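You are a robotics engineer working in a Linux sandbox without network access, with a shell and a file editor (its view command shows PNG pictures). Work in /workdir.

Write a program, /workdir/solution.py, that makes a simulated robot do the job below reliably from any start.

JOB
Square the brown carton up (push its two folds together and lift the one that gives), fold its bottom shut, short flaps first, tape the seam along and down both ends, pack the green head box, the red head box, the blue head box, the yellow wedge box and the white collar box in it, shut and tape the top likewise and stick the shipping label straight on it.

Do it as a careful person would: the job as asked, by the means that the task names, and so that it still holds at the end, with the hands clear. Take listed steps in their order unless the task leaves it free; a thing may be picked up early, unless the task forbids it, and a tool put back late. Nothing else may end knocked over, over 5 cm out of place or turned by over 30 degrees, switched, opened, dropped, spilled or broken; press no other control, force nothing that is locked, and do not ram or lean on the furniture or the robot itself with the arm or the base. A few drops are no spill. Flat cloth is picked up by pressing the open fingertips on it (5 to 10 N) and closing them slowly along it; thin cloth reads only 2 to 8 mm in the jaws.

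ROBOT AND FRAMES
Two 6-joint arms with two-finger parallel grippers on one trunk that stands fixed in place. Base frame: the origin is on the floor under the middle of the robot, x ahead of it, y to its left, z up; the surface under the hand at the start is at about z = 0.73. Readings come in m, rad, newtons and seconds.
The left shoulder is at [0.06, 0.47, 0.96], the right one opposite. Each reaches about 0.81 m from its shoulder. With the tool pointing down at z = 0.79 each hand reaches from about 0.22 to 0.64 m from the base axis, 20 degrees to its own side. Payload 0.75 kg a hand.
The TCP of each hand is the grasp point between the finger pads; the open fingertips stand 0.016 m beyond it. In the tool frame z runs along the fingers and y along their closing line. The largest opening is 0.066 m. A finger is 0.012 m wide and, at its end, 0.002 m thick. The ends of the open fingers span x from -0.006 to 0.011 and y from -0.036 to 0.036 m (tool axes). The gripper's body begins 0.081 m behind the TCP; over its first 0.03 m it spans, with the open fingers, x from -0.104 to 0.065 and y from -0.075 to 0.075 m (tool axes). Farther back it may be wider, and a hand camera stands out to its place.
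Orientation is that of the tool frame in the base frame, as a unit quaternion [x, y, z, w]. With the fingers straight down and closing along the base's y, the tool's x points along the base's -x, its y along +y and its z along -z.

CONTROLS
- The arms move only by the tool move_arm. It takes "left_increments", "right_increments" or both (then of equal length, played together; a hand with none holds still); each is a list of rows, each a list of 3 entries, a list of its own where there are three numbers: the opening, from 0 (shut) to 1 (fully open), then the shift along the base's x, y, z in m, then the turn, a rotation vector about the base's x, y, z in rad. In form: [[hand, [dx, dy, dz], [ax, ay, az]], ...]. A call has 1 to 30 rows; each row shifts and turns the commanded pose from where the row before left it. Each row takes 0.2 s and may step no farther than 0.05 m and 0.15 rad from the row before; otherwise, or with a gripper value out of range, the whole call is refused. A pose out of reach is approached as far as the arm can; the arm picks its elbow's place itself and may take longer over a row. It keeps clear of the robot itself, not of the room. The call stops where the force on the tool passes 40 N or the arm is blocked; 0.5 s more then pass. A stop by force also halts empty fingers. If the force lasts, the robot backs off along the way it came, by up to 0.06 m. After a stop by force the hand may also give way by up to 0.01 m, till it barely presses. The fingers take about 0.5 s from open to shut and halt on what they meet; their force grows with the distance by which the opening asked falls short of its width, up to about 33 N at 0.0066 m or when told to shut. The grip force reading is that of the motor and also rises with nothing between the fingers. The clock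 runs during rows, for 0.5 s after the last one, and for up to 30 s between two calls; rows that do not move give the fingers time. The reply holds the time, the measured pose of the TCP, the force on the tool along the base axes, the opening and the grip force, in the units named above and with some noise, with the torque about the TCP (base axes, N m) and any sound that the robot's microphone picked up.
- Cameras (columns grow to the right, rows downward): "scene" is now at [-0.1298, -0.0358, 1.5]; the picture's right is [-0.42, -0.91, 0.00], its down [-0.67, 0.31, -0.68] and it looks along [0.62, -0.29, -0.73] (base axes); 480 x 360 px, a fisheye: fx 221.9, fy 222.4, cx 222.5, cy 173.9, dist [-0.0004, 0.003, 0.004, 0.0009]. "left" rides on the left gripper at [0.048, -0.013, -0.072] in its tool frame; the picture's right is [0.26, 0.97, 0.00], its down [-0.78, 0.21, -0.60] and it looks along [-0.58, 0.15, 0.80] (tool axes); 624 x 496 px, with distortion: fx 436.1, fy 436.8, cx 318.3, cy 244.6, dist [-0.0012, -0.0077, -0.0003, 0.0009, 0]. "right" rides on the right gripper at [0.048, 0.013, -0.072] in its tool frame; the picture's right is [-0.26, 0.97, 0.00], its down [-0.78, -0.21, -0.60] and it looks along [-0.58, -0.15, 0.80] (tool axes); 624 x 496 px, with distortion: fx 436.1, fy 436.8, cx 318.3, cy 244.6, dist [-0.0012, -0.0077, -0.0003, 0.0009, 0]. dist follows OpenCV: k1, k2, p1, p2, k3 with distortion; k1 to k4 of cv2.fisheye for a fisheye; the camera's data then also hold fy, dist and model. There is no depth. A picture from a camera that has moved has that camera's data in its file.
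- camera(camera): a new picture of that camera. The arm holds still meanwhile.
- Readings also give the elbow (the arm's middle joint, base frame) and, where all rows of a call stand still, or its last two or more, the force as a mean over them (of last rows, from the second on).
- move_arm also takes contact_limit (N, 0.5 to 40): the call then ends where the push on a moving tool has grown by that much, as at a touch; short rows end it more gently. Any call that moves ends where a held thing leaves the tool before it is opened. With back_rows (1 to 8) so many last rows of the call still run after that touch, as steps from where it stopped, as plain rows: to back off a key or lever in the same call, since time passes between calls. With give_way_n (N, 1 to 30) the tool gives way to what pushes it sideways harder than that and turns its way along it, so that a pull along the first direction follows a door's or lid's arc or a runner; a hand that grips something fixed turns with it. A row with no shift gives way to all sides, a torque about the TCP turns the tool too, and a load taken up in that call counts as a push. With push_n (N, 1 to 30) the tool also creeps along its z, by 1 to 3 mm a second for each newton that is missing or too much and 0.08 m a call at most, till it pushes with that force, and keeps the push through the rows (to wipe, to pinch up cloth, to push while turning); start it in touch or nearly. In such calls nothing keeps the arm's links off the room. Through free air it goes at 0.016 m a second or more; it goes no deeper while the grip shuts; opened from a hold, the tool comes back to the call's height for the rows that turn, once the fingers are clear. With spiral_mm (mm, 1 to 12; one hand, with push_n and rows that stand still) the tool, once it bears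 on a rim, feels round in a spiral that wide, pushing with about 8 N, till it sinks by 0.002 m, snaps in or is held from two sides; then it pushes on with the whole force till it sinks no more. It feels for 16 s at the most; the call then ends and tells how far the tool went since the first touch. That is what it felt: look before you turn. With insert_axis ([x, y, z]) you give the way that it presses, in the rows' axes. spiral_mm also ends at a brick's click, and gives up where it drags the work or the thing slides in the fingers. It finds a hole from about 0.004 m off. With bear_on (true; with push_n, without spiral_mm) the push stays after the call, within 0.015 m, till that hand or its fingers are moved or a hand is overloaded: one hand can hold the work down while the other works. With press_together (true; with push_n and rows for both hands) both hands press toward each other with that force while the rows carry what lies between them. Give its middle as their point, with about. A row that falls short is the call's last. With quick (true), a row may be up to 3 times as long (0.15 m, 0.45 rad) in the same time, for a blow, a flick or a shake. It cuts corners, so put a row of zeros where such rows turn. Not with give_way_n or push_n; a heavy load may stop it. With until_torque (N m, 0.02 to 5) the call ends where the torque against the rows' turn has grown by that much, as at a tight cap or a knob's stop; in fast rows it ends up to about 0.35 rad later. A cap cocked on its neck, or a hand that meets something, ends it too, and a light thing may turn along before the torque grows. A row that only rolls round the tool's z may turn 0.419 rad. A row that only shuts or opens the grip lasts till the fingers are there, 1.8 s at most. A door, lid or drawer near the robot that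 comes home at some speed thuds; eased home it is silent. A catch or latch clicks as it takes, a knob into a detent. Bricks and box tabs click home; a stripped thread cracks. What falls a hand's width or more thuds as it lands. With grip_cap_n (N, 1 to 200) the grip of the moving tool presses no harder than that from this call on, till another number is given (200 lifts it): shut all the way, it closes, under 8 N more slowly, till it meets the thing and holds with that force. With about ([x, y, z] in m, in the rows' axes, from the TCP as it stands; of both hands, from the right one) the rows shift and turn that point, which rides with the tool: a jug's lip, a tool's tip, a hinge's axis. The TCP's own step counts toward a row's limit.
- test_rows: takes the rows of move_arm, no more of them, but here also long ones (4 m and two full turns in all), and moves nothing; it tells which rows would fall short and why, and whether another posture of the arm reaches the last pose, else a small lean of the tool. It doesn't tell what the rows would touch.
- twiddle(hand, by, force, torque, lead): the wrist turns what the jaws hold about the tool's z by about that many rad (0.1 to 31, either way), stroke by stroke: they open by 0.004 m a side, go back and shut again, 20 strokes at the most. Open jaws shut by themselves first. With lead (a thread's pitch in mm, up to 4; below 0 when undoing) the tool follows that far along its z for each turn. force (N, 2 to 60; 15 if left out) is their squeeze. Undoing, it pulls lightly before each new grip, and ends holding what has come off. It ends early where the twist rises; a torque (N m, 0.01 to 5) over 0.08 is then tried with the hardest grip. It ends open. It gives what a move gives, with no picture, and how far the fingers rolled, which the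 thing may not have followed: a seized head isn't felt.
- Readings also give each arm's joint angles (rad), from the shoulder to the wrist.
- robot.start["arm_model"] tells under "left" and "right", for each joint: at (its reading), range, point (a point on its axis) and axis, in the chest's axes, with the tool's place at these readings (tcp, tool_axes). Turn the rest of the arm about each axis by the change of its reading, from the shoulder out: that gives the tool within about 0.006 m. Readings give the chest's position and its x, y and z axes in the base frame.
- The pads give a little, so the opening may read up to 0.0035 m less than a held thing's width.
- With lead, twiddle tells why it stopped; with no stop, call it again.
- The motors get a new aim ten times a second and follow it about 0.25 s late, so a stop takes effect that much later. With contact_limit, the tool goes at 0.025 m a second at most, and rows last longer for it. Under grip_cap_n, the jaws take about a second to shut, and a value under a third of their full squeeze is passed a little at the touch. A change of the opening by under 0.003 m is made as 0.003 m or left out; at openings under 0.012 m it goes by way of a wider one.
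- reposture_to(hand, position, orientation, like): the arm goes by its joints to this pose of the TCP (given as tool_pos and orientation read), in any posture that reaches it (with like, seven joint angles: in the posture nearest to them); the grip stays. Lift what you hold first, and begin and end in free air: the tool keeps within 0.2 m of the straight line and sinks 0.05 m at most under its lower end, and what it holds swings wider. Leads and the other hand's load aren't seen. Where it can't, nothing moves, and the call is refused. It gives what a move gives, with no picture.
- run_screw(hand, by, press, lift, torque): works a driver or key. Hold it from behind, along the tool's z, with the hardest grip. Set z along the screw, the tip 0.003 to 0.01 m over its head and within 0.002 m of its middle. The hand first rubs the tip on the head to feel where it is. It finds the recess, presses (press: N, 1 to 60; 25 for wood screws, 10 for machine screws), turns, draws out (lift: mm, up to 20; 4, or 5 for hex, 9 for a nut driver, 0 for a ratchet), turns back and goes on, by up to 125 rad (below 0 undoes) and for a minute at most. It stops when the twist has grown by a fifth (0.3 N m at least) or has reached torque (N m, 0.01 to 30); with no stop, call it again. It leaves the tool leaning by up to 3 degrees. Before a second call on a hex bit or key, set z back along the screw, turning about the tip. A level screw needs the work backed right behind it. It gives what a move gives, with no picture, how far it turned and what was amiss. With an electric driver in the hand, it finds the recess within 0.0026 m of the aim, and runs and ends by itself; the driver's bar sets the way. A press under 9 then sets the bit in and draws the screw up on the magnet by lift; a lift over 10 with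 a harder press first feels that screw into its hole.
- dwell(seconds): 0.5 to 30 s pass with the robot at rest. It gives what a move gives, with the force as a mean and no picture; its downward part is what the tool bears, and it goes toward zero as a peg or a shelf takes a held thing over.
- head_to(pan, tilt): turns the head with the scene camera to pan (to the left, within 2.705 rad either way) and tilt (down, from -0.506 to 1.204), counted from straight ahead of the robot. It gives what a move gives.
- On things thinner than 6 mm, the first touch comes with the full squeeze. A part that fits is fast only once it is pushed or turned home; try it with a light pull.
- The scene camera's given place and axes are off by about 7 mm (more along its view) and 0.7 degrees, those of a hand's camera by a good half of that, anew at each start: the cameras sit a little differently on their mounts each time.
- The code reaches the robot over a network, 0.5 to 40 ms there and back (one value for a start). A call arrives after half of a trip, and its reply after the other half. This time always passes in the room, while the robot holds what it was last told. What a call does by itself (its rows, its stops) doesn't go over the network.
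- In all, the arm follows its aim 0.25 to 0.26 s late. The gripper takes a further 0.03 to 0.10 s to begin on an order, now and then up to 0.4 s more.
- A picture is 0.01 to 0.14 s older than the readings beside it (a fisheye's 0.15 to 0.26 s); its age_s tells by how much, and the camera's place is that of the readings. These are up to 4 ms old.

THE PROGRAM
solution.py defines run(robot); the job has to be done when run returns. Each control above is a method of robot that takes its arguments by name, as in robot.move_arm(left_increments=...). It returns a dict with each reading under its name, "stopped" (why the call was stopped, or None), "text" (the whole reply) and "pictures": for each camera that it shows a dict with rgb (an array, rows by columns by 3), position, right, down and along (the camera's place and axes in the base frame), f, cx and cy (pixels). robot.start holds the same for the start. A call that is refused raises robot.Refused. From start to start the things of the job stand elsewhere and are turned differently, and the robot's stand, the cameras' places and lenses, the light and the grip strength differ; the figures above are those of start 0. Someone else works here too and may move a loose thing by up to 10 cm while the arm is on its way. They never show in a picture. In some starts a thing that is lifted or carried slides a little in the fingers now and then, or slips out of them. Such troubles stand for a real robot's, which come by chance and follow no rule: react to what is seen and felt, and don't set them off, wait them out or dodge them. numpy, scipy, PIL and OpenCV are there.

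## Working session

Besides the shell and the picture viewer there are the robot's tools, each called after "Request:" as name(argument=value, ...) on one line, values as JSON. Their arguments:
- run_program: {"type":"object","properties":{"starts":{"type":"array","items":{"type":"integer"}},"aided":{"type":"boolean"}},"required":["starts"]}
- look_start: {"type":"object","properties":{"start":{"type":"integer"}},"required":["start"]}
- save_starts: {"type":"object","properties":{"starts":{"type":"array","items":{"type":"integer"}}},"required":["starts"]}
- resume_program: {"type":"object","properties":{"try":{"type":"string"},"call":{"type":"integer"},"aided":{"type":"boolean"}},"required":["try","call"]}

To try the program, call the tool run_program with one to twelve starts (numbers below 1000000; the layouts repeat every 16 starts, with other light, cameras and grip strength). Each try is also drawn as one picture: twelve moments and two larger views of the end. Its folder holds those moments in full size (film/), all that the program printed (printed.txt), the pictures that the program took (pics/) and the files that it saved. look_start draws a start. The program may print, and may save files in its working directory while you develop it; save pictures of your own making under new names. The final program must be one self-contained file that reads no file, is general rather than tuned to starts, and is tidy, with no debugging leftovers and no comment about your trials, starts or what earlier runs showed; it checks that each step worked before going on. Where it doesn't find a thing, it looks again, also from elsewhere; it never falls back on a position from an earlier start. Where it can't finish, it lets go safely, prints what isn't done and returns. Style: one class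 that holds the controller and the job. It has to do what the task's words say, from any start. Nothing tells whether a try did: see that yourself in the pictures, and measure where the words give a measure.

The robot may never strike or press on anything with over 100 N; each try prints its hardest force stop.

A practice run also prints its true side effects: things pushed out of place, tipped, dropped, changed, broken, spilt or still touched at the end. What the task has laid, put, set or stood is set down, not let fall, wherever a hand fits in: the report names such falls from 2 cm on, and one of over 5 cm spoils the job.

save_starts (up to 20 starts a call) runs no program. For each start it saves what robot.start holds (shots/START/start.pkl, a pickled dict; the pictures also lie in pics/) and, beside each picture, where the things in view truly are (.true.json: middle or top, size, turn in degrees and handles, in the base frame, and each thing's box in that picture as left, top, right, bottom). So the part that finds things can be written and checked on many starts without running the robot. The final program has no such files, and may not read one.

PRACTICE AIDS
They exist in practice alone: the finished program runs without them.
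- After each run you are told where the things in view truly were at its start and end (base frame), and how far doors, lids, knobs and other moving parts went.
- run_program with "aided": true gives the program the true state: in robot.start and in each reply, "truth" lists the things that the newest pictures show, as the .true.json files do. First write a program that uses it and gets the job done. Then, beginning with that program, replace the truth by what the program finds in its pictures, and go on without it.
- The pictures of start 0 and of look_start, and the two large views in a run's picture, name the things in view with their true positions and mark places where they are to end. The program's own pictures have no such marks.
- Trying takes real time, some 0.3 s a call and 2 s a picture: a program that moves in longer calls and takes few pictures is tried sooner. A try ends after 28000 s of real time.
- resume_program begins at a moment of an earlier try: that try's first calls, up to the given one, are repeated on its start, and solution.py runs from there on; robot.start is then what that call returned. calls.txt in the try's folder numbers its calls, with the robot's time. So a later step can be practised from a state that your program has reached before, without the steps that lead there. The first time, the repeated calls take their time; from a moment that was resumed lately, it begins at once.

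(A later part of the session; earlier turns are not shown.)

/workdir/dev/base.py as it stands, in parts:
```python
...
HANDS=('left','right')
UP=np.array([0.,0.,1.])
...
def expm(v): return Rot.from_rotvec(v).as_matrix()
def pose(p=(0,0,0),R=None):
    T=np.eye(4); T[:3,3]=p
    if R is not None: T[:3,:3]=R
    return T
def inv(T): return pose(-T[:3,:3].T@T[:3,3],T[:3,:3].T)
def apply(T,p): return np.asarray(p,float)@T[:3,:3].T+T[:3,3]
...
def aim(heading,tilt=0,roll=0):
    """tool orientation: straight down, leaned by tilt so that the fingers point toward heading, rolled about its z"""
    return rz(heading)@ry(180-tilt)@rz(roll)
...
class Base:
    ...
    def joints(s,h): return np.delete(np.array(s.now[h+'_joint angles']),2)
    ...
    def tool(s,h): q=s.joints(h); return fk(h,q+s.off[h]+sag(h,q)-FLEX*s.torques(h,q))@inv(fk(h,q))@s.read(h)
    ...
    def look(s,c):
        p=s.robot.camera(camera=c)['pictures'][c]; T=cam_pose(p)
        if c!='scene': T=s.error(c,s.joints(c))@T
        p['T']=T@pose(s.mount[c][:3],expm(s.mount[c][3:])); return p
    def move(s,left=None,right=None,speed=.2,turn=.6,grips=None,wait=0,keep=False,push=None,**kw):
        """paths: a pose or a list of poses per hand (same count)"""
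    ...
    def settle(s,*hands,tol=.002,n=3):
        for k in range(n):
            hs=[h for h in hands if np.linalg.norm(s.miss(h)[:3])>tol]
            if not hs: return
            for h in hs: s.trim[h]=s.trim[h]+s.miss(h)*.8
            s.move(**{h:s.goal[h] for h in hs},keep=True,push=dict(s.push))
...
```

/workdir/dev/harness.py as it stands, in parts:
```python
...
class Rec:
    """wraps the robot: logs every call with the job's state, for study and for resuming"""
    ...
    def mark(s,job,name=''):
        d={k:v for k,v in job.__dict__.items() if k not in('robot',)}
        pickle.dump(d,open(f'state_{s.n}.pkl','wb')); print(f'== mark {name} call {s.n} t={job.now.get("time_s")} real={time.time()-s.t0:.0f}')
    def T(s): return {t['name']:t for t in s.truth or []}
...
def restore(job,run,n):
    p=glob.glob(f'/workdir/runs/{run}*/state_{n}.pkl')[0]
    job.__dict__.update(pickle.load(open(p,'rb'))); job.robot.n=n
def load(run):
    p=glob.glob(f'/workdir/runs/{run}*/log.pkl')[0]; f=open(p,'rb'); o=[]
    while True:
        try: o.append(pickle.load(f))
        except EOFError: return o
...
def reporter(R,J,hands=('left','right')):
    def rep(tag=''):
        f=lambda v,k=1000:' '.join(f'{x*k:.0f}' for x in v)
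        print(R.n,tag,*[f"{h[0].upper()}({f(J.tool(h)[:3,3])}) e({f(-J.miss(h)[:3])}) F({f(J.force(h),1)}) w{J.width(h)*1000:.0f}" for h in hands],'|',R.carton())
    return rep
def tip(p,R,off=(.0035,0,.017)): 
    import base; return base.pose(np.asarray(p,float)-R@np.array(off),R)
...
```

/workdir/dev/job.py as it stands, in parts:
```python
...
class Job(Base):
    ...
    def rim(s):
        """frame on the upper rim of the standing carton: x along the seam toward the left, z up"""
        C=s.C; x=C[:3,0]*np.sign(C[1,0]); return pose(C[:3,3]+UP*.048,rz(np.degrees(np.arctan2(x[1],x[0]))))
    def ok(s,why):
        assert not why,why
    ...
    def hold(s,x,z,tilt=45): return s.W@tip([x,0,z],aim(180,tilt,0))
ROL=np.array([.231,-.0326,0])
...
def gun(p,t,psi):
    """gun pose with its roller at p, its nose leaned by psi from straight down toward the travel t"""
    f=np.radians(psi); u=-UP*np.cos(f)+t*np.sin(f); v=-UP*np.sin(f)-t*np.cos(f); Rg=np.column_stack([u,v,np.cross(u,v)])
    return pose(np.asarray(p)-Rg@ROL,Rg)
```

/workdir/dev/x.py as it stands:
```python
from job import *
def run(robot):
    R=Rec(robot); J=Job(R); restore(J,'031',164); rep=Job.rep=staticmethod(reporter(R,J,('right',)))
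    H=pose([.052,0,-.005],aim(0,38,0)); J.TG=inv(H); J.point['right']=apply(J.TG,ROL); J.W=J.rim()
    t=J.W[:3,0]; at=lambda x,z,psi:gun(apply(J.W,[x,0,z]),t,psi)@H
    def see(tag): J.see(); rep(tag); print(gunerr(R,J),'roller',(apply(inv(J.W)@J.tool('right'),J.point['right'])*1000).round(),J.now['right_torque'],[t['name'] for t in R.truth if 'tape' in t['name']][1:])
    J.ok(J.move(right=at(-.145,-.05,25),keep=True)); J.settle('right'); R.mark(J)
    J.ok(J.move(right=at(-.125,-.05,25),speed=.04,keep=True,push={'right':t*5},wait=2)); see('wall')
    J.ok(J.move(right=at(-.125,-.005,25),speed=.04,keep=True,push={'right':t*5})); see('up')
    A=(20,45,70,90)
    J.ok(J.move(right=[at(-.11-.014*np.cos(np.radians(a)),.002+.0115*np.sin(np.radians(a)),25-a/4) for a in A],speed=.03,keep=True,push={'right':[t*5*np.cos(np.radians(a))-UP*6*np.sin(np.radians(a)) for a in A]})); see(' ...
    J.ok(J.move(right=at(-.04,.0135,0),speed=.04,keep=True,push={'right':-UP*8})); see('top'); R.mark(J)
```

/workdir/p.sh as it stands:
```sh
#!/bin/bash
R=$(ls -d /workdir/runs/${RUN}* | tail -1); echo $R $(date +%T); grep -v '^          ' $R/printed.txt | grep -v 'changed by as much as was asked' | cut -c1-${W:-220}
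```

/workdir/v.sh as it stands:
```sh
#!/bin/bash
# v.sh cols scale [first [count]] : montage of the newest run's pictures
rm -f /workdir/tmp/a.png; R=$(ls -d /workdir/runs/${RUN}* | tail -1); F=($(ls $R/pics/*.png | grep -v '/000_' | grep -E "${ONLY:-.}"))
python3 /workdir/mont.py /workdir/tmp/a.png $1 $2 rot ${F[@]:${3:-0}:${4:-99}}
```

View /workdir/start0/pics/000_scene.png

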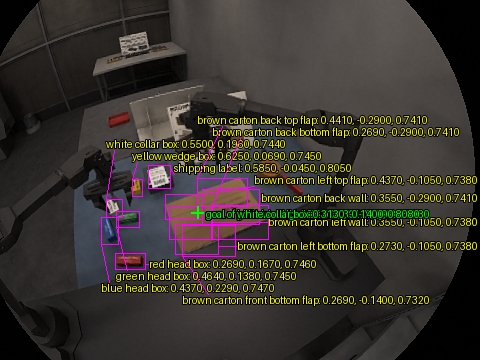

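```bash
cd /workdir && for r in 007 008 009 010 011 012 013 014 015 016; do echo $r $(ls runs/${r}_start0/pics/*.png | xargs -n1 basename | tr '\n' ' '); done; cat mont.py
```

```text
007 000_left.png 000_right.png 000_scene.png 005_left.png 007_left.png 011_left.png 013_left.png 016_right.png 018_right.png 020_right.png 022_right.png 025_right.png 032_left.png 033_right.png 042_left.png 043_right.png 050_left.png 051_right.png 052_scene.png
008 053_scene.png 064_left.png 065_right.png
009 000_left.png 000_right.png 000_scene.png 003_scene.png 023_right.png 026_scene.png 045_right.png 049_scene.png 068_right.png 072_scene.png 091_right.png 095_scene.png 114_right.png
010 024_right.png 025_scene.png 035_scene.png
011 025_right.png 026_scene.png 035_scene.png 040_scene.png 045_scene.png 050_scene.png 052_scene.png 053_left.png 057_scene.png
012 000_left.png 000_right.png 000_scene.png 005_right.png 010_scene.png 015_scene.png 016_left.png
013
014 015_left.png 018_left.png 023_left.png 027_left.png 028_scene.png
015 020_left.png 026_left.png 031_left.png 035_left.png 036_scene.png
016 021_left.png 025_left.png 028_left.png 029_scene.png 033_left.png 037_left.png 038_scene.png
import sys, cv2, numpy as np, os
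# mont.py out cols scale [rot] files...
out,cols,scale=sys.argv[1],int(sys.argv[2]),float(sys.argv[3])
fs=sys.argv[4:]
rot=False
if fs[0]=='rot': rot=True; fs=fs[1:]
ims=[]
for f in fs:
    im=cv2.imread(f)
    if rot and 'scene' not in f: im=im[::-1,::-1].copy()
    im=cv2.resize(im,None,fx=scale,fy=scale,interpolation=cv2.INTER_CUBIC if scale>1 else cv2.INTER_AREA)
    g=min(2.2,max(1,235/np.percentile(im,99)))
    im=np.clip(im*g,0,255).astype(np.uint8)
    cv2.putText(im,os.path.basename(f)[:-4],(3,14),0,0.5,(0,255,255),1)
    ims.append(im)
H=max(i.shape[0] for i in ims);W=max(i.shape[1] for i in ims)
rows=(len(ims)+cols-1)//cols
M=np.zeros((rows*H,cols*W,3),np.uint8)
for k,i in enumerate(ims): M[k//cols*H:k//cols*H+i.shape[0],k%cols*W:k%cols*W+i.shape[1]]=i
cv2.imwrite(out,M)ls: cannot access 'runs/013_start0/pics/*.png': No such file or directory
basename: missing operand
Try 'basename --help' for more information.
```

```bash
cd /workdir && python3 mont.py tmp/a.png 2 1 rot runs/012_start0/pics/005_right.png runs/012_start0/pics/016_left.png runs/014_start0/pics/018_left.png runs/015_start0/pics/026_left.png
```

```text
(no output)
```

View /workdir/tmp/a.png

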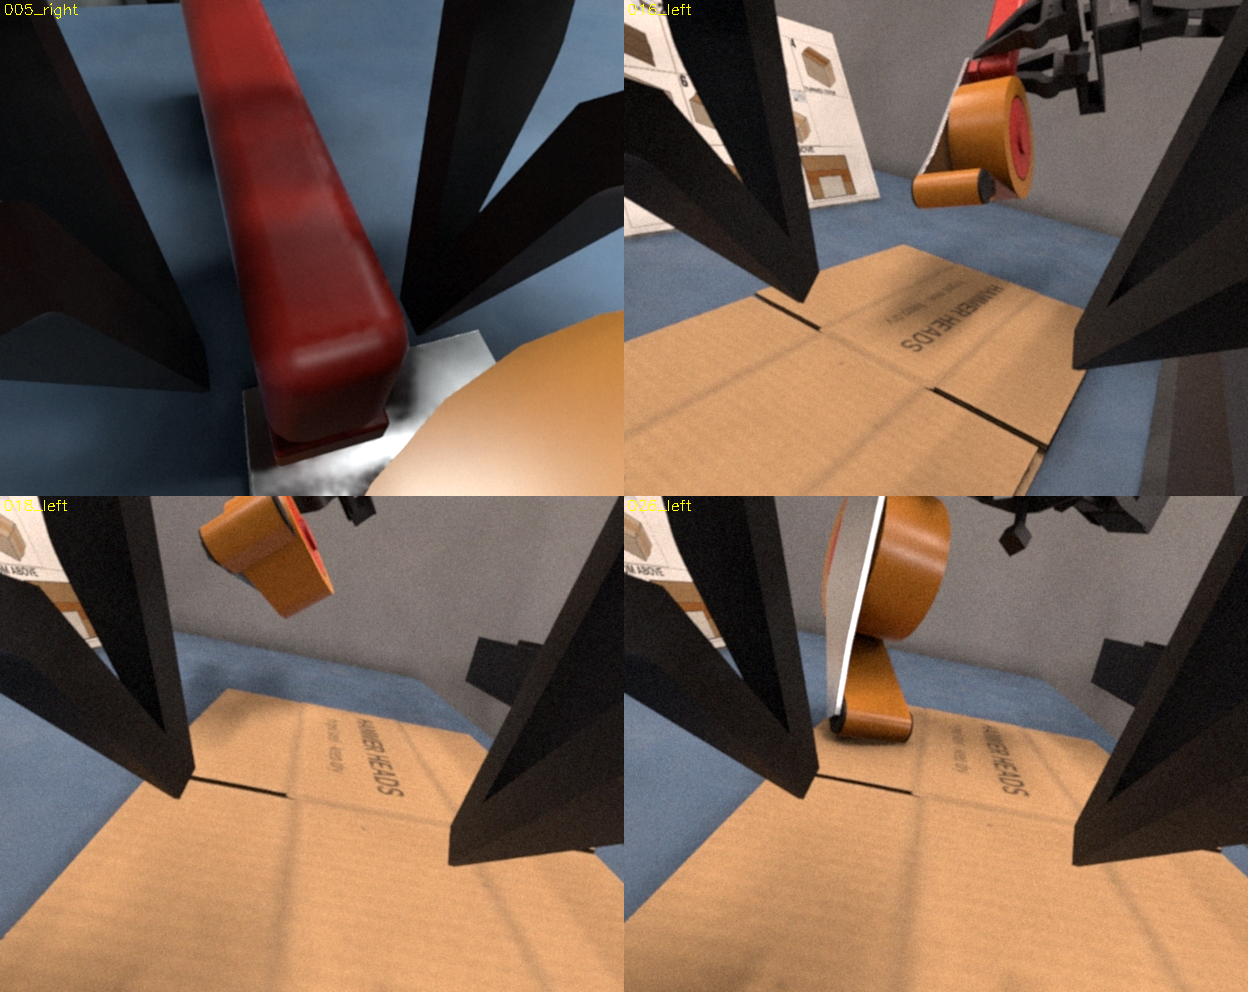

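```bash
cd /workdir && python3 - <<'E'
import sys; sys.path.insert(0,'dev')
from harness import *
L=load('032')
for k,n,kw,r in L:
    if 'truth' in r:
        for t in r['truth']:
            if 'tape' in t['name'] or 'roll' in t['name']: print(k,t)
        break
print(r['text'][:1500])
E
cat runs/031_start0/x.py | tail -30
```

```text
165 {'name': 'red tape gun', 'centre': [0.368, -0.275, 0.963], 'size': [0.307, 0.125, 0.058], 'yaw': 47.0, 'tilt': 107, 'foot_top_z': [0.796, 1.13], 'handles': [[0.338, -0.293, 1.051]]}
time_s: 323.6
left_tool_pos: [0.3554, 0.0499, 0.921]
left_orientation: [0.689, 0.617, -0.283, 0.254]
left_wrist_force: [0.6, 1.9, 15.1]
left_torque: [0.02, 0.08, -0.13]
left_width: 0.0654
left_grip_force: 0.1
left_joint angles: [0.735, 0.365, 0.0, 1.752, 0.965, 0.766, -1.587]
left_elbow: [0.1809, 0.3609, 1.219]
right_tool_pos: [0.3336, -0.2735, 0.9993]
right_orientation: [0.868, -0.172, 0.428, -0.184]
right_wrist_force: [2.2, 4.0, -4.1]
right_torque: [-0.02, 0.18, 0.0]
right_width: 0.0217
right_grip_force: 32.9
right_joint angles: [0.963, -0.408, 0.0, 2.489, -1.229, 0.641, -0.899]
right_elbow: [0.023, -0.5228, 1.2591]
right joints allow a turn about the tool's z of: [3.84, -2.094]
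chest position: [-0.0002, 0.0001, 0.9598]
chest axes: [[1.0, 0.0, 0.0001], [0.0, 1.0, 0.0], [-0.0001, 0.0, 1.0]]
head pan, tilt: [-0.435, 0.824]
from job import *
def run(robot):
    R=Rec(robot); J=Job(R); restore(J,'028',123); rep=Job.rep=staticmethod(reporter(R,J)); S={'left':-1,'right':1}
    def F(h,a,r): f=np.radians(a); return J.W[:3,:3]@[0,-S[h]*np.cos(f),-np.sin(f)]*(.05+.23*f)/r
    for a,r in ((15,.048),(35,.047),(55,.047),(72,.048),(90,.05)):
        J.ok(J.move(**{h:J.long(h,S[h],a,r) for h in HANDS},speed=.05,keep=True,push={h:F(h,a,r) for h in HANDS})); J.settle(*HANDS,tol=.005,n=2); J.see(); rep(a); assert 'Dry' in str(robot) or min(J.flaps['fb'],J.flaps['bb'])>a-25
    R.dwell(seconds=10)
    J.ok(J.move(**{h:[J.long(h,S[h],70,.05),J.long(h,S[h],45,.052),sh(J.long(h,S[h],30,.06),UP*.04)] for h in HANDS},speed=.06,keep=True)); J.see(); rep('free'); assert 'Dry' in str(robot) or min(J.flaps['fb'],J.flaps['bb'])>40; J.W=J.rim(); R.mark(J)
    J.ok(J.move(**{h:sh(J.goal[h],UP*.01-J.W[:3,0]*SG[h]*.06) for h in HANDS},grips={'left':1}))
    G=pose([.32,-.584,.759],rz(10)); J.grip['right']=.7; H=pose([.052,0,-.005],aim(0,30,0)); J.TG=inv(H)
    J.ok(J.go("right",sh(G@H,UP*.07))); J.settle('right'); print('#',np.degrees(J.joints('right')).round())
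    J.ok(J.move(right=G@H,speed=.08,keep=True)); J.settle('right',n=2)
    J.ok(J.move(grips={'right':0},wait=4,keep=True)); J.see(); rep('gun'); print(gunerr(R,J)); R.mark(J); J.W=J.rim()
    J.ok(J.move(left=J.hold(.06,.07))); J.settle('left')
    J.ok(J.move(left=J.hold(.06,.002),speed=.04,keep=True,push={'left':-UP*13})); J.see(); rep('hold'); R.mark(J)
    J.load['right']=np.column_stack([apply(J.TG,GUN[:,:3]),GUN[:,3]]); J.weight['right']=np.r_[apply(J.TG,[.1,.01,0]),5]; J.point['right']=apply(J.TG,ROL)
    N=np.array([.24,0,-.029]); P=[G@pose(N+[-.06*a/60,0,.002+.0003*a],ry(a))@pose(-N)@H for a in range(0,61,10)]
    J.ok(J.move(right=sh(G@H,UP*.03),speed=.15)); J.ok(J.go('right',sh(P[-1],UP*.06))); J.see(); rep('up'); print(gunerr(R,J)); R.mark(J)
    t=J.W[:3,0]; at=lambda x,z,psi:gun(apply(J.W,[x,0,z]),t,psi)@H
    J.ok(J.go('right',at(-.16,-.05,15))); J.settle('right'); J.see(); rep('near'); print(gunerr(R,J)); R.mark(J)
```

```bash
cd /workdir && cat >> dev/harness.py <<'E'
def true_gun(R,guess):
    """gun pose (origin at the handle point) from the truth, near the guess"""
    import base; from scipy.optimize import least_squares
    t=R.T().get('red tape gun')
    if not t: return None
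    Hd,C=np.array(t['handles'][0]),np.array(t['centre']); d=np.array([.0919,.0167,0]); half=np.array(t['size'])/2
    def res(x):
        M=base.expm(x[3:])@guess[:3,:3]; p=x[:3]; e=np.abs(M[2])@half; c=p+M@d
        return np.r_[(p-Hd)/.0005,(c-C)/.0005,(np.degrees(np.arccos(M[2,2]))-t['tilt'])/.5,(2*e-np.diff(t['foot_top_z']))/.002,x[3:]/.3]
    x=least_squares(res,np.r_[Hd,0,0,0]).x; return base.pose(x[:3],base.expm(x[3:])@guess[:3,:3])
E
cat > dev/x.py <<'E'
from job import *
def run(robot):
    R=Rec(robot); J=Job(R); restore(J,'031',164); rep=Job.rep=staticmethod(reporter(R,J,('right',))); dry='Dry' in str(robot)
    J.TG=inv(pose([.052,0,-.005],aim(0,22,0))); J.W=J.rim()
    t=J.W[:3,0]; at=lambda x,z,psi:gun(apply(J.W,[x,0,z]),t,psi)@inv(J.TG)
    def see(tag,left=False):
        J.see(); rep(tag); G=true_gun(R,J.tool('right')@J.TG)
        if G is not None and not dry: J.TG=inv(J.tool('right'))@G
        J.point['right']=apply(J.TG,ROL); G=inv(J.W)@J.tool('right')@J.TG
        print('    roller',(apply(G,ROL)*1000).round(),'axis',G[:3,2].round(2),'psi',np.degrees(np.arctan2(G[0,0],-G[2,0])).round(),J.now['right_torque'],[t['name'] for t in R.truth if 'tape' in t['name']][1:])
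        if left: J.look('left')
    see('start')
    J.ok(J.move(right=at(-.145,-.055,25),keep=True)); J.settle('right'); see('near',1); J.ok(J.move(right=at(-.14,-.055,25),keep=True)); J.settle('right'); R.mark(J)
    J.ok(J.move(right=at(-.125,-.055,25),speed=.04,keep=True,push={'right':t*8},wait=4)); see('wall')
    J.ok(J.move(right=at(-.125,-.025,25),speed=.04,keep=True,push={'right':t*8})); see('up')
    J.ok(J.move(right=at(-.125,.008,25),speed=.04,keep=True,push={'right':t*5})); see('up',1); R.mark(J)
    J.ok(J.move(right=[at(-.122,.022,20),at(-.10,.022,10)],speed=.04,keep=True)); J.settle('right'); see('corner',1)
    J.ok(J.move(right=at(-.1,.0135,0),speed=.04,keep=True,push={'right':-UP*8}))
    J.ok(J.move(right=at(-.04,.0135,0),speed=.04,keep=True,push={'right':-UP*8})); see('top',1); R.mark(J)
E
python3 dev/dry.py
```

```text
dry ok
```

Request:
resume_program(try="runs/031_start0", call=164, aided=true)

```text
start 0: the program ran to its end; ended at 338 s after 22 calls; force stops 0; side effects: order carton back bottom is still touched; order carton front bottom is still touched; order gun is still touched; picture: runs/033_start0/film.png
truly, at the start (base frame, m): brown carton middle [0.355, -0.14, 0.732], turned -90.0 degrees; green head box middle [0.464, 0.138, 0.745], turned -101.0 degrees; brown carton inside top [0.313, -0.14, 0.808], turned -90.0 degrees; red head box middle [0.269, 0.167, 0.746], turned -108.0 degrees; blue head box middle [0.437, 0.229, 0.747], turned -171.0 degrees; yellow wedge box middle [0.625, 0.069, 0.745], turned 177.0 degrees; white collar box middle [0.55, 0.196, 0.744], turned 10.0 degrees; shipping label middle [0.585, -0.045, 0.805], turned -90.0 degrees; brown carton left wall middle [0.355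, -0.105, 0.738], turned to 2.0 degrees (shut 90.0, open 0.0); brown carton left bottom flap middle [0.273, -0.105, 0.738], turned to 0.0 degrees (shut 90.0, open 0.0); brown carton front bottom flap middle [0.269, -0.14, 0.732], turned to 0.0 degrees (shut 90.0, open 0.0); brown carton left top flap middle [0.437, -0.105, 0.738], turned to 0.0 degrees (shut 90.0, open 0.0); brown carton back bottom flap middle [0.269, -0.29, 0.741], turned to 0.0 degrees (shut 90.0, open 0.0); brown carton back wall middle [0.355, -0.29, 0.741], turned to 178.0 degrees (shut 90.0, open 0.0); brown carton front top flap middle [0.441, -0.14, 0.732], turned to 0.0 degrees (shut 90.0, open 0.0); brown carton back top flap middle [0.441, -0.29, 0.741], turned to 0.0 degrees (shut 90.0, open 0.0)
truly, at the end (base frame, m): brown carton middle [0.276, -0.014, 0.854], turned -96.0 degrees; green head box middle [0.464, 0.138, 0.745], turned -101.0 degrees; brown carton inside top [0.353, -0.022, 0.896], turned -96.0 degrees; red head box middle [0.269, 0.167, 0.746], turned -108.0 degrees; blue head box middle [0.437, 0.229, 0.747], turned -171.0 degrees; yellow wedge box middle [0.625, 0.069, 0.745], turned 177.0 degrees; white collar box middle [0.55, 0.196, 0.744], turned 10.0 degrees; shipping label middle [0.585, -0.045, 0.805], turned -90.0 degrees; brown carton left bottom flap middle [0.358, 0.049, 0.895], turned to 94.5 degrees (shut 90.0, open 0.0); red tape gun middle [0.345, -0.115, 1.055], turned 79.0 degrees; brown carton left wall middle [0.364, 0.087, 0.854], turned to 87.5 degrees (shut 90.0, open 0.0); brown carton front bottom flap middle [0.314, -0.018, 0.902], turned to 90.4 degrees (shut 90.0, open 0.0); brown carton back bottom flap middle [0.39, -0.032, 0.902],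 turned to 90.4 degrees (shut 90.0, open 0.0); brown carton back wall middle [0.428, -0.035, 0.854], turned to 92.5 degrees (shut 90.0, open 0.0); brown carton front top flap middle [0.277, -0.014, 0.768], turned to 0.5 degrees (shut 90.0, open 0.0); brown carton right wall middle [0.341, -0.136, 0.854], turned to 87.5 degrees (shut 90.0, open 0.0)
truly, parts that move: brown carton left wall turns from 90 (shut) to 0 (open) degrees: 2 at the start, 2 to 87.5 on the way, 87.5 at the end; brown carton left bottom flap turns from 90 (shut) to 0 (open) degrees: 0 at the start, 0 to 94.5 on the way, 94.5 at the end; brown carton front bottom flap turns from 90 (shut) to 0 (open) degrees: 0 at the start, 0 to 90.4 on the way, 90.4 at the end; brown carton left top flap turns from 90 (shut) to 0 (open) degrees: 0 at the start, 0 to 0 on the way, -0 at the end; brown carton back bottom flap turns from 90 (shut) to 0 (open) degrees: 0 at the start, 0 to 90.4 on the way, 90.4 at the end; brown carton back wall turns from 90 (shut) to 0 (open) degrees: 178 at the start, 92.5 to 178 on the way, 92.5 at the end; brown carton front top flap turns from 90 (shut) to 0 (open) degrees: 0 at the start, 0 to 0.5 on the way, 0.5 at the end; brown carton back top flap turns from 90 (shut) to 0 (open) degrees: 0 at the start, 0 to 0 on the way, 0 at the end
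[173] heard: rip
174 up R(301 -253 1019) e(-5 3 -6) F(-2 -6 -8) w23 | C(353 -25 854) x(10 100 -0) z(0 -0 -100) sh87.5 fb90 rb93 bb90 lb94
    roller [-127.    5.  -34.] axis [0.02 1.   0.02] psi 23.0 [-0.99, 0.22, -0.14] []
   [175] heard: rip
176 up R(303 -257 1047) e(-3 0 -9) F(-1 -4 -8) w23 | C(353 -25 854) x(10 100 -0) z(0 -0 -100) sh87.5 fb90 rb93 bb90 lb94
    roller [-128.    8.   -4.] axis [-0.03  1.    0.02] psi 24.0 [-0.83, 0.17, -0.15] []
== mark  call 177 t=330.4 real=28
   [178] heard: rip
181 corner R(312 -189 1095) e(-0 0 0) F(-1 -4 -7) w22 | C(353 -25 854) x(10 100 -0) z(0 -0 -100) sh87.5 fb90 rb93 bb90 lb94
    roller [-82.   2.  28.] axis [-0.06  1.   -0.02] psi 16.0 [0.06, 0.11, 0.07] []
   [183] heard: rip
   [184] heard: rip, rip
185 top R(323 -97 1099) e(3 -1 2) F(-1 -4 5) w22 | C(352 -25 854) x(10 100 -0) z(0 -0 -100) sh87.5 fb90 rb93 bb90 lb94
    roller [-36.  -5.  17.] axis [ 0.05  1.   -0.  ] psi 2.0 [0.28, -0.2, -0.05] []
== mark  call 186 t=338.4 real=53
                                                                                                                                                                                                                                                                                                                                                                                                                                                                                                                                                                                                                                                                                                                                                                                                                                                                                                                                                                                                                                                                                                                                                                                                                                                                                                                                                                                                                                                          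                                                                                                  .
```

```bash
cd /workdir && ./p.sh; ONLY=left ./v.sh 2 1
```

```text
/workdir/runs/033_start0 11:20:11
165 start R(334 -261 1017) e(1 1 0) F(1 3 -3) w22 | C(352 -25 854) x(10 99 -0) z(0 -0 -100) sh87.5 fb90 rb93 bb90 lb94
    roller [-166. -101.  -28.] axis [ 0.05  0.91 -0.42] psi 14.0 [0.05, 0.08, 0.03] []
168 near R(303 -272 997) e(-1 0 -1) F(1 2 -4) w22 | C(352 -25 854) x(10 99 -0) z(0 -0 -100) sh87.5 fb90 rb93 bb90 lb94
    roller [-144.   -3.  -56.] axis [0.05 1.   0.02] psi 25.0 [-0.09, 0.14, -0.05] []
== mark  call 170 t=325.7 real=12
172 wall R(302 -252 999) e(-3 3 2) F(-2 -8 -5) w23 | C(352 -25 854) x(10 99 -0) z(0 -0 -100) sh87.5 fb90 rb93 bb90 lb94
    roller [-129.    8.  -57.] axis [-0.02  1.    0.02] psi 22.0 [-0.71, 0.18, -0.1] []
   [173] heard: rip
174 up R(301 -253 1019) e(-5 3 -6) F(-2 -6 -8) w23 | C(353 -25 854) x(10 100 -0) z(0 -0 -100) sh87.5 fb90 rb93 bb90 lb94
    roller [-127.    5.  -34.] axis [0.02 1.   0.02] psi 23.0 [-0.99, 0.22, -0.14] []
   [175] heard: rip
176 up R(303 -257 1047) e(-3 0 -9) F(-1 -4 -8) w23 | C(353 -25 854) x(10 100 -0) z(0 -0 -100) sh87.5 fb90 rb93 bb90 lb94
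    roller [-128.    8.   -4.] axis [-0.03  1.    0.02] psi 24.0 [-0.83, 0.17, -0.15] []
== mark  call 177 t=330.4 real=28
   [178] heard: rip
181 corner R(312 -189 1095) e(-0 0 0) F(-1 -4 -7) w22 | C(353 -25 854) x(10 100 -0) z(0 -0 -100) sh87.5 fb90 rb93 bb90 lb94
    roller [-82.   2.  28.] axis [-0.06  1.   -0.02] psi 16.0 [0.06, 0.11, 0.07] []
   [183] heard: rip
   [184] heard: rip, rip
185 top R(323 -97 1099) e(3 -1 2) F(-1 -4 5) w22 | C(352 -25 854) x(10 100 -0) z(0 -0 -100) sh87.5 fb90 rb93 bb90 lb94
    roller [-36.  -5.  17.] axis [ 0.05  1.   -0.  ] psi 2.0 [0.28, -0.2, -0.05] []
== mark  call 186 t=338.4 real=53
```

View /workdir/tmp/a.png

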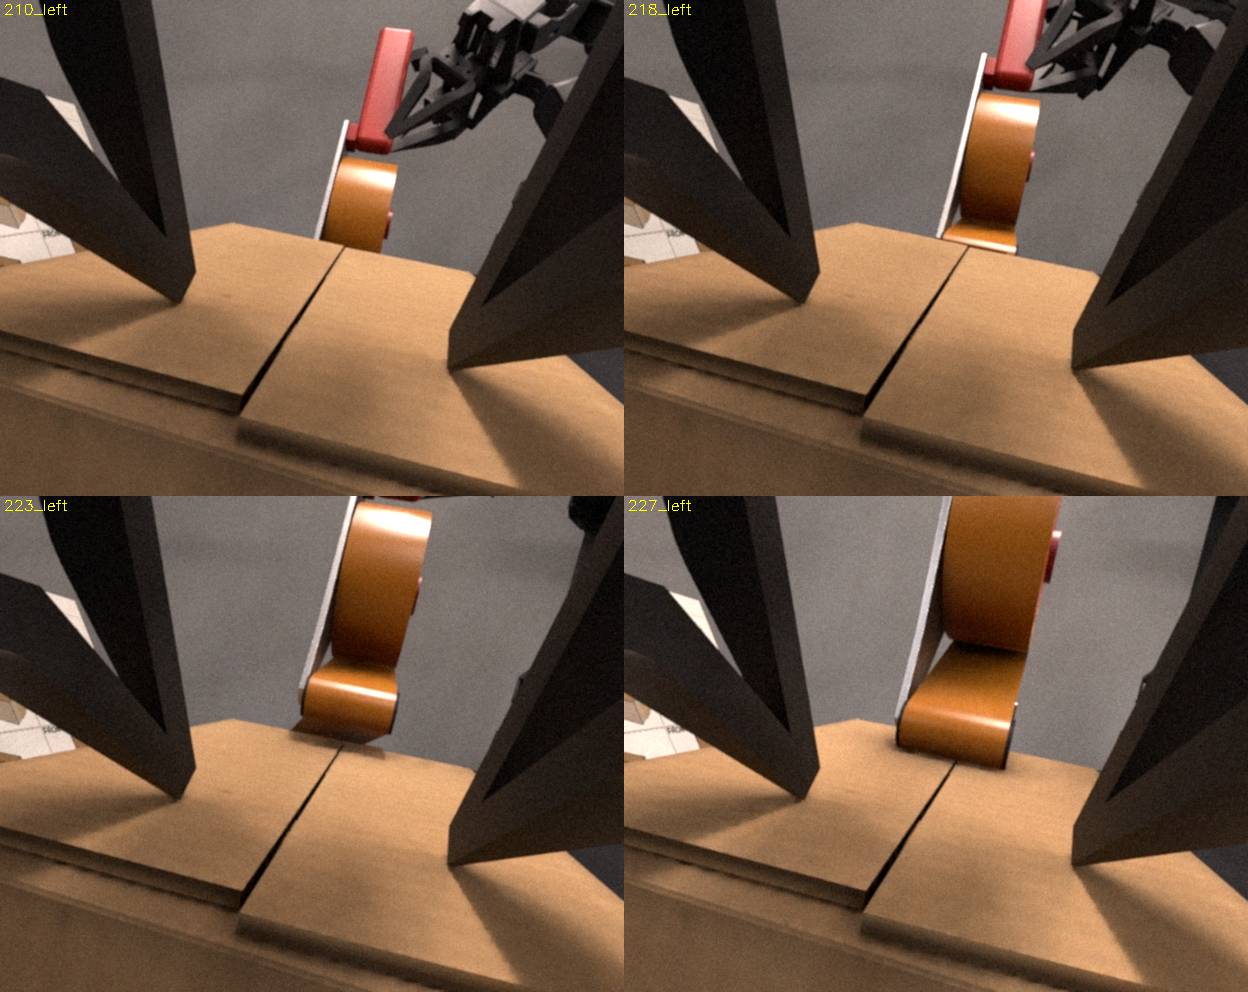

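View /workdir/runs/033_start0/film.png

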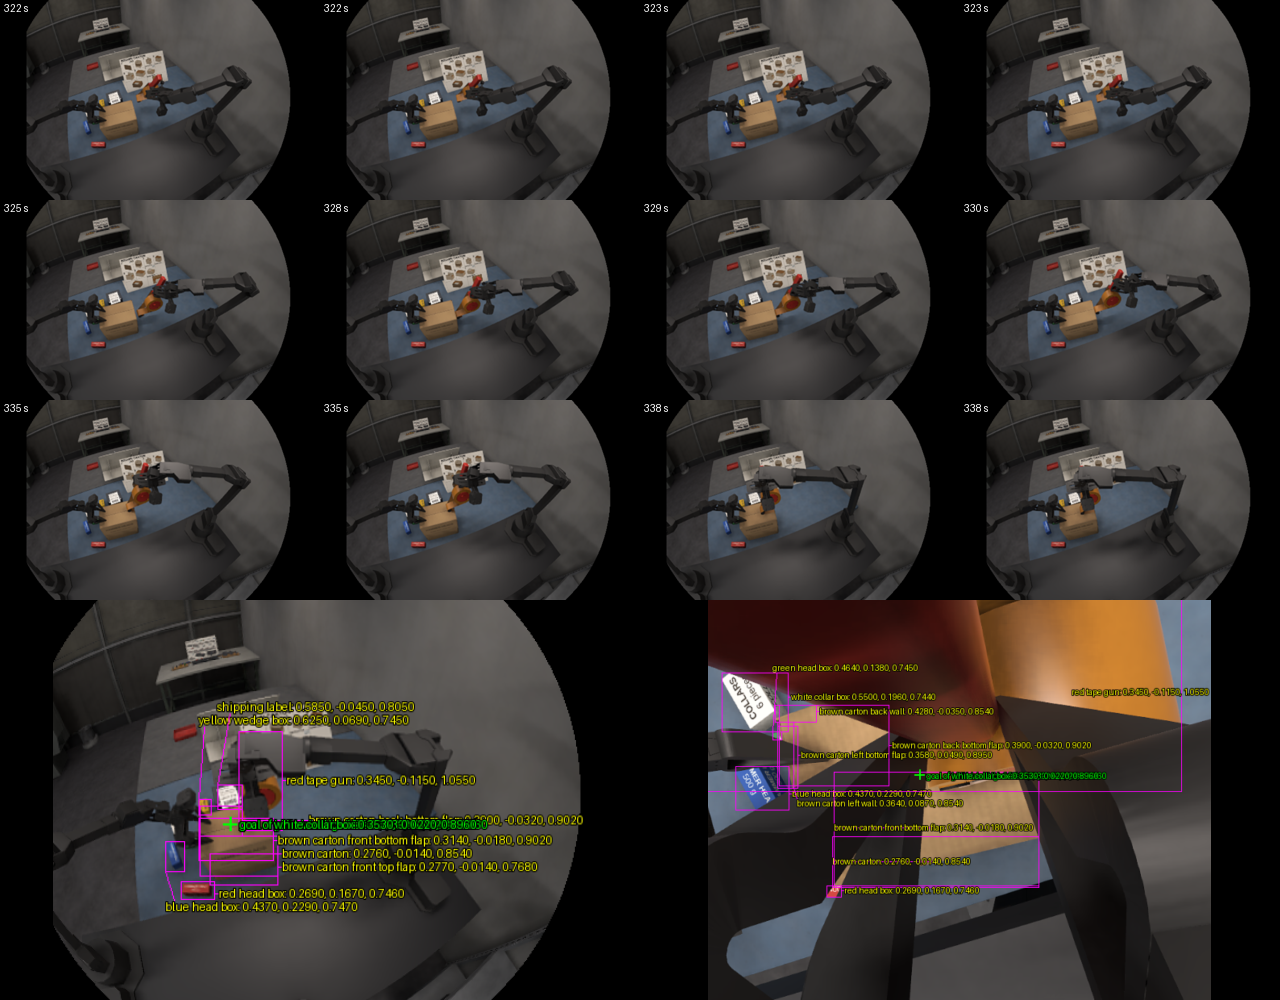

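```bash
cd /workdir && cat >> dev/job.py <<'E'
def gunkit(R,J,hands=('right',)):
    rep=reporter(R,J,hands); dry='Dry' in str(R.r)
    at=lambda x,z,psi,y=0:gun(apply(J.W,[x,y,z]),J.W[:3,0],psi)@inv(J.TG)
    def see(tag,left=False):
        J.see(); rep(tag); G=true_gun(R,J.tool('right')@J.TG)
        if G is not None and not dry: J.TG=inv(J.tool('right'))@G
        J.point['right']=apply(J.TG,ROL); G=inv(J.W)@J.tool('right')@J.TG
        print('    roller',(apply(G,ROL)*1000).round(),'axis',G[:3,2].round(2),'psi',np.degrees(np.arctan2(G[0,0],-G[2,0])).round(),J.now['right_torque'],[t['name'] for t in R.truth if 'tape' in t['name']][1:])
        if left: J.look('left')
    return rep,at,see
E
cat > dev/x.py <<'E'
from job import *
def run(robot):
    R=Rec(robot); J=Job(R); restore(J,'033',186); rep,at,see=gunkit(R,J,HANDS); t=J.W[:3,0]
    J.ok(J.move(right=at(0,.0135,10),speed=.04,keep=True,push={'right':-UP*8})); see('top')
    J.ok(J.move(left=J.hold(.07,.03),speed=.04,keep=True,wait=3)); see('left off',1); R.mark(J)
    J.ok(J.move(left=J.hold(.2,.05),keep=True)); J.look('left')
    J.ok(J.move(right=at(.06,.0135,20),speed=.04,keep=True,push={'right':-UP*8})); see('top',1)
    J.ok(J.move(right=at(.1,.0135,20),speed=.04,keep=True,push={'right':-UP*8})); see('top',1); R.mark(J)
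    print('#',np.degrees(J.joints('right')).round())
E
python3 dev/dry.py
```

```text
dry ok
# [ 70.  17.  75. -31.  66. -86.]
```

Request:
resume_program(try="runs/033_start0", call=186, aided=true)

```text
start 0: the program ran to its end; ended at 347 s after 13 calls; force stops 0; side effects: order gun is still touched; picture: runs/034_start0/film.png
truly, at the start (base frame, m): brown carton middle [0.355, -0.14, 0.732], turned -90.0 degrees; green head box middle [0.464, 0.138, 0.745], turned -101.0 degrees; brown carton inside top [0.313, -0.14, 0.808], turned -90.0 degrees; red head box middle [0.269, 0.167, 0.746], turned -108.0 degrees; blue head box middle [0.437, 0.229, 0.747], turned -171.0 degrees; yellow wedge box middle [0.625, 0.069, 0.745], turned 177.0 degrees; white collar box middle [0.55, 0.196, 0.744], turned 10.0 degrees; shipping label middle [0.585, -0.045, 0.805], turned -90.0 degrees; brown carton left wall middle [0.355, -0.105, 0.738], turned to 2.0 degrees (shut 90.0, open 0.0); brown carton left bottom flap middle [0.273, -0.105, 0.738], turned to 0.0 degrees (shut 90.0, open 0.0); brown carton front bottom flap middle [0.269, -0.14, 0.732], turned to 0.0 degrees (shut 90.0, open 0.0); brown carton left top flap middle [0.437, -0.105, 0.738], turned to 0.0 degrees (shut 90.0, open 0.0); brown carton back bottom flap middle [0.269, -0.29, 0.741], turned to 0.0 degrees (shut 90.0, open 0.0); brown carton back wall middle [0.355, -0.29, 0.741], turned to 178.0 degrees (shut 90.0, open 0.0); brown carton front top flap middle [0.441, -0.14, 0.732], turned to 0.0 degrees (shut 90.0, open 0.0); brown carton back top flap middle [0.441, -0.29, 0.741], turned to 0.0 degrees (shut 90.0, open 0.0)
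truly, at the end (base frame, m): brown carton middle [0.278, 0.005, 0.868], turned -96.0 degrees; green head box middle [0.464, 0.138, 0.745], turned -101.0 degrees; red head box middle [0.269, 0.167, 0.746], turned -108.0 degrees; blue head box middle [0.437, 0.229, 0.747], turned -171.0 degrees; yellow wedge box middle [0.625, 0.069, 0.745], turned 177.0 degrees; white collar box middle [0.55, 0.196, 0.744], turned 10.0 degrees; shipping label middle [0.585, -0.045, 0.805], turned -90.0 degrees; red tape gun middle [0.358, -0.019, 1.027], turned 86.0 degrees; brown carton left bottom flap middle [0.361, 0.073, 0.898], turned to 94.5 degrees (shut 90.0, open 0.0); brown carton left wall middle [0.365, 0.104, 0.852], turned to 87.5 degrees (shut 90.0, open 0.0); brown carton front bottom flap middle [0.317, 0.008, 0.915], turned to 90.4 degrees (shut 90.0, open 0.0); brown carton right bottom flap middle [0.35, -0.073, 0.92], turned to 93.2 degrees (shut 90.0, open 0.0); brown carton back bottom flap middle [0.393, -0.006, 0.916], turned to 90.4 degrees (shut 90.0, open 0.0); brown carton right wall middle [0.344, -0.116, 0.884], turned to 87.5 degrees (shut 90.0, open 0.0); brown carton back wall middle [0.43, -0.017, 0.868], turned to 92.5 degrees (shut 90.0, open 0.0); brown carton front top flap middle [0.277, -0.008, 0.782], turned to 0.9 degrees (shut 90.0, open 0.0)
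truly, parts that move: brown carton left wall turns from 90 (shut) to 0 (open) degrees: 2 at the start, 2 to 87.5 on the way, 87.5 at the end; brown carton left bottom flap turns from 90 (shut) to 0 (open) degrees: 0 at the start, 0 to 94.5 on the way, 94.5 at the end; brown carton front bottom flap turns from 90 (shut) to 0 (open) degrees: 0 at the start, 0 to 90.4 on the way, 90.4 at the end; brown carton left top flap turns from 90 (shut) to 0 (open) degrees: 0 at the start, 0 to 0 on the way, -0 at the end; brown carton back bottom flap turns from 90 (shut) to 0 (open) degrees: 0 at the start, 0 to 90.4 on the way, 90.4 at the end; brown carton back wall turns from 90 (shut) to 0 (open) degrees: 178 at the start, 92.5 to 178 on the way, 92.5 at the end; brown carton front top flap turns from 90 (shut) to 0 (open) degrees: 0 at the start, 0 to 1.4 on the way, 0.9 at the end; brown carton back top flap turns from 90 (shut) to 0 (open) degrees: 0 at the start, 0 to 0 on the way, 0 at the end
 -0) z(0 -0 -100) sh87.5 fb90 rb93 bb90 lb94
    roller [ 3. -5. 16.] axis [ 0.03  1.   -0.01] psi 10.0 [0.46, -0.21, -0.07] []
190 left off L(353 54 940) e(-7 -1 -7) F(0 -1 -3) w66 R(323 -83 1092) e(1 4 3) F(1 1 9) w22 | C(351 -25 854) x(10 100 -0) z(-0 -0 -100) sh87.5 fb90 rb93 bb90 lb94
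    roller [ 4. -3. 17.] axis [ 0.03  1.   -0.01] psi 10.0 [0.53, -0.16, -0.01] []
== mark  call 191 t=342.4 real=14
   [194] heard: rip
195 top L(372 181 971) e(-1 -3 4) F(4 -1 -1) w66 R(325 -54 1075) e(-0 2 -0) F(0 -1 7) w22 | C(351 -25 854) x(10 100 -0) z(-0 -0 -100) sh87.5 fb90 rb93 bb90 lb94
    roller [66. -0. 16.] axis [ 0.  1. -0.] psi 22.0 [0.4, 0.04, 0.03] []
   [197] heard: rip
198 top L(371 181 971) e(-2 -3 4) F(3 -1 -2) w66 R(335 -18 1074) e(6 -2 -3) F(-1 -5 3) w23 | C(354 -6 868) x(10 98 -14) z(-2 -14 -99) sh87.5 fb90 rb93 bb90 lb94
    roller [107.   0.  18.] axis [-0.05  1.    0.  ] psi 24.0 [0.88, -0.07, -0.11] []
== mark  call 199 t=347.2 real=33
# [ 69.  17.  72. -30.  68. -89.]
                                                                                                                                                                                                                                                                                                                                                                                                                                                                                                                                                                                                                                                                                                                                                                                                                                                                                                                                                                                                                                                                                                                                                                                                                                                                                                                                                                                                                                                                                                                                                            .
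```

```bash
cd /workdir && ./p.sh; ONLY=left ./v.sh 2 1
```

```text
/workdir/runs/034_start0 11:23:56
   [187] heard: rip
188 top L(355 50 921) e(-4 6 2) F(0 2 15) w65 R(324 -83 1092) e(2 4 3) F(2 2 9) w22 | C(352 -25 854) x(10 100 -0) z(0 -0 -100) sh87.5 fb90 rb93 bb90 lb94
    roller [ 3. -5. 16.] axis [ 0.03  1.   -0.01] psi 10.0 [0.46, -0.21, -0.07] []
190 left off L(353 54 940) e(-7 -1 -7) F(0 -1 -3) w66 R(323 -83 1092) e(1 4 3) F(1 1 9) w22 | C(351 -25 854) x(10 100 -0) z(-0 -0 -100) sh87.5 fb90 rb93 bb90 lb94
    roller [ 4. -3. 17.] axis [ 0.03  1.   -0.01] psi 10.0 [0.53, -0.16, -0.01] []
== mark  call 191 t=342.4 real=14
   [194] heard: rip
195 top L(372 181 971) e(-1 -3 4) F(4 -1 -1) w66 R(325 -54 1075) e(-0 2 -0) F(0 -1 7) w22 | C(351 -25 854) x(10 100 -0) z(-0 -0 -100) sh87.5 fb90 rb93 bb90 lb94
    roller [66. -0. 16.] axis [ 0.  1. -0.] psi 22.0 [0.4, 0.04, 0.03] []
   [197] heard: rip
198 top L(371 181 971) e(-2 -3 4) F(3 -1 -2) w66 R(335 -18 1074) e(6 -2 -3) F(-1 -5 3) w23 | C(354 -6 868) x(10 98 -14) z(-2 -14 -99) sh87.5 fb90 rb93 bb90 lb94
    roller [107.   0.  18.] axis [-0.05  1.    0.  ] psi 24.0 [0.88, -0.07, -0.11] []
== mark  call 199 t=347.2 real=33
# [ 69.  17.  72. -30.  68. -89.]
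```

View /workdir/tmp/a.png

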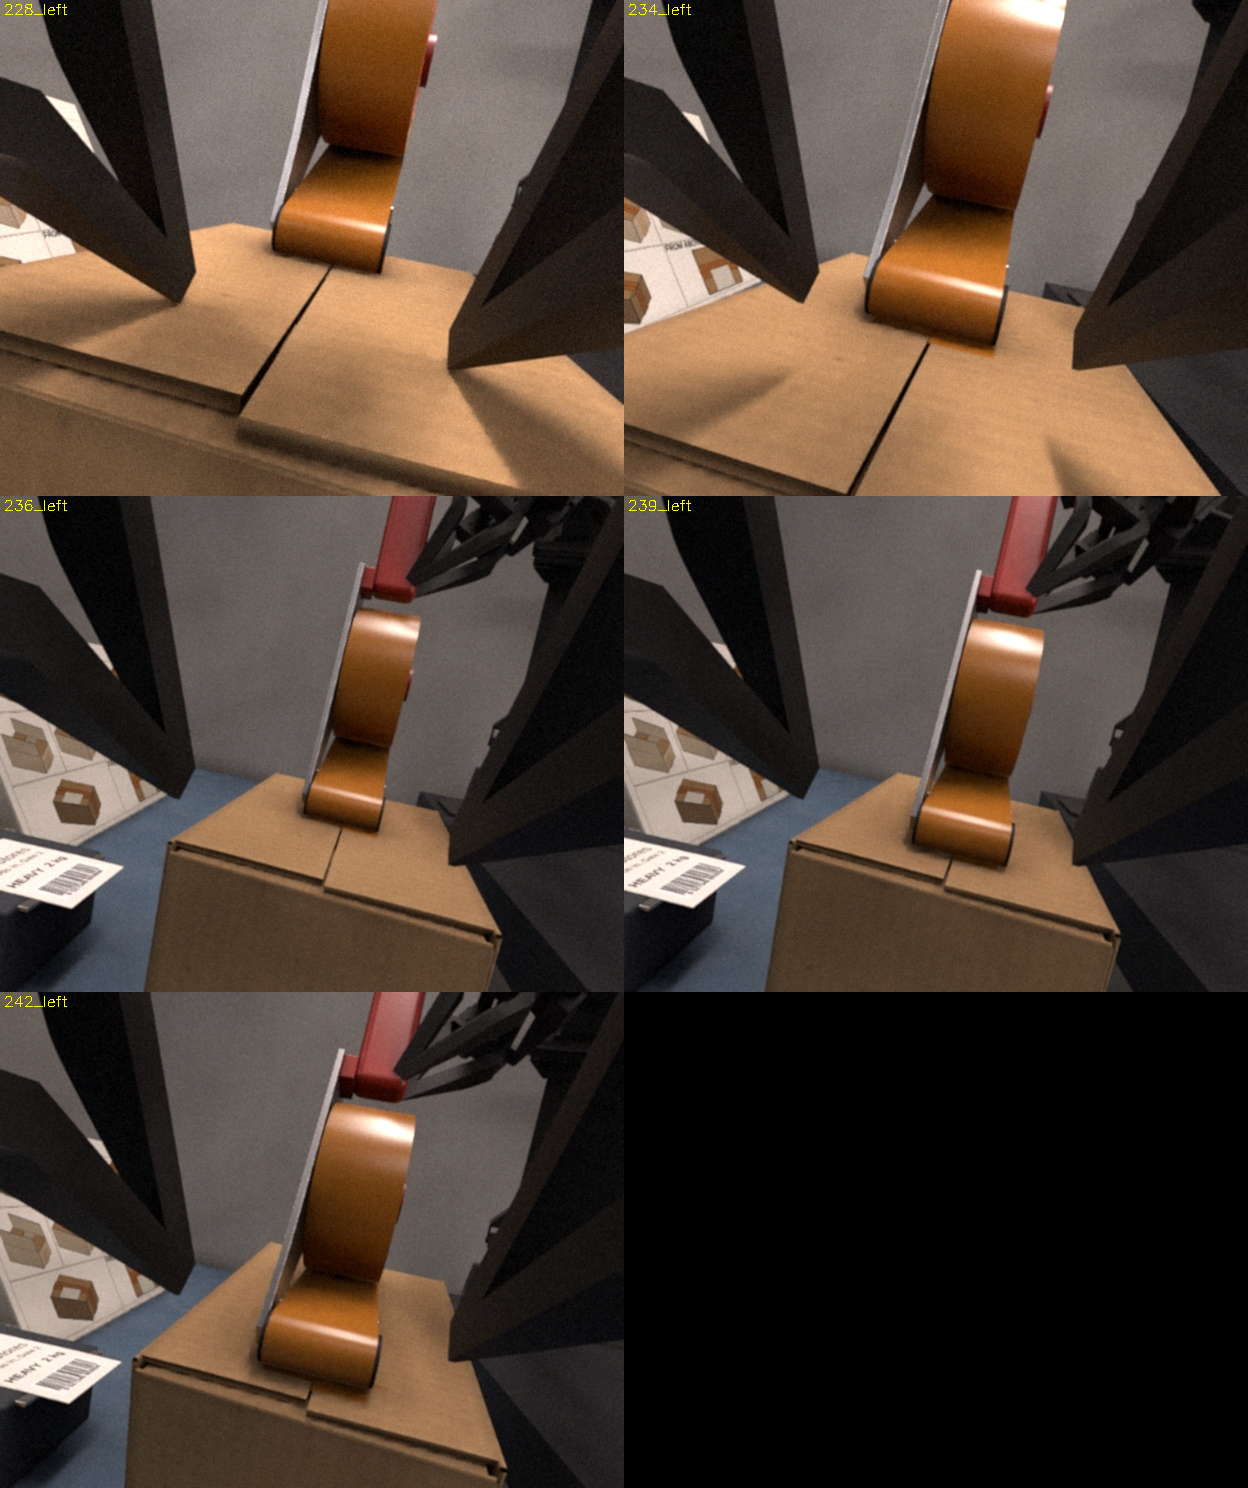

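```bash
cd /workdir && cat > dev/x.py <<'E'
from job import *
def run(robot):
    R=Rec(robot); J=Job(R); restore(J,'034',191); rep,at,see=gunkit(R,J,HANDS); t=J.W[:3,0]
    side=lambda z:J.W@tip([.06,-.056,z],aim(142,58,0))
    J.ok(J.move(left=[J.hold(.1,.04),side(.035)],grips={'left':.15})); J.settle('left')
    J.ok(J.move(left=side(.002),speed=.04,keep=True,push={'left':-UP*11})); see('side',1); print('#',np.degrees(J.joints('left')).round())
    J.ok(J.move(right=at(.105,.0135,10),speed=.04,keep=True,push={'right':-UP*7})); see('top'); R.mark(J)
    J.ok(J.move(right=at(.11,.018,5),speed=.04,keep=True))
    J.ok(J.move(right=at(.175,.018,10),speed=.04,keep=True)); see('over'); R.mark(J)
    for x,z,psi in ((.175,0,15),(.17,-.015,20),(.165,-.03,25)):
        J.ok(J.move(right=at(x,z,psi),speed=.04,keep=True)); see('cut')
    print('#',np.degrees(J.joints('right')).round()); R.mark(J)
E
python3 dev/dry.py
```

```text
# [  33.   55.   50.   53.   92. -106.]Traceback (most recent call last):
  File "/workdir/dev/dry.py", line 37, in <module>
    with contextlib.redirect_stdout(b): x.run(Dry(run,int(n)))
                                        ~~~~~^^^^^^^^^^^^^^^^^
  File "/workdir/dev/x.py", line 8, in run
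    J.ok(J.move(right=at(.11,.018,5),speed=.04,keep=True))
         ~~~~~~^^^^^^^^^^^^^^^^^^^^^^^^^^^^^^^^^^^^^^^^^^
  File "/workdir/dev/base.py", line 172, in move
    s.now=s.robot.move_arm(**rows,**kw)
          ~~~~~~~~~~~~~~~~^^^^^^^^^^^^^
  File "/workdir/dev/harness.py", line 10, in call
    r=fn(**kw); s.n+=1
  File "/workdir/dev/dry.py", line 23, in move_arm
    assert margin(q)>0,('DRY out of reach',h,i,T[:3,3],None if q is None else np.degrees(q).round())
           ^^^^^^^^^^^
AssertionError: ('DRY out of reach', 'right', 2, array([0.3364, 0.0403, 1.1102]), None)
```

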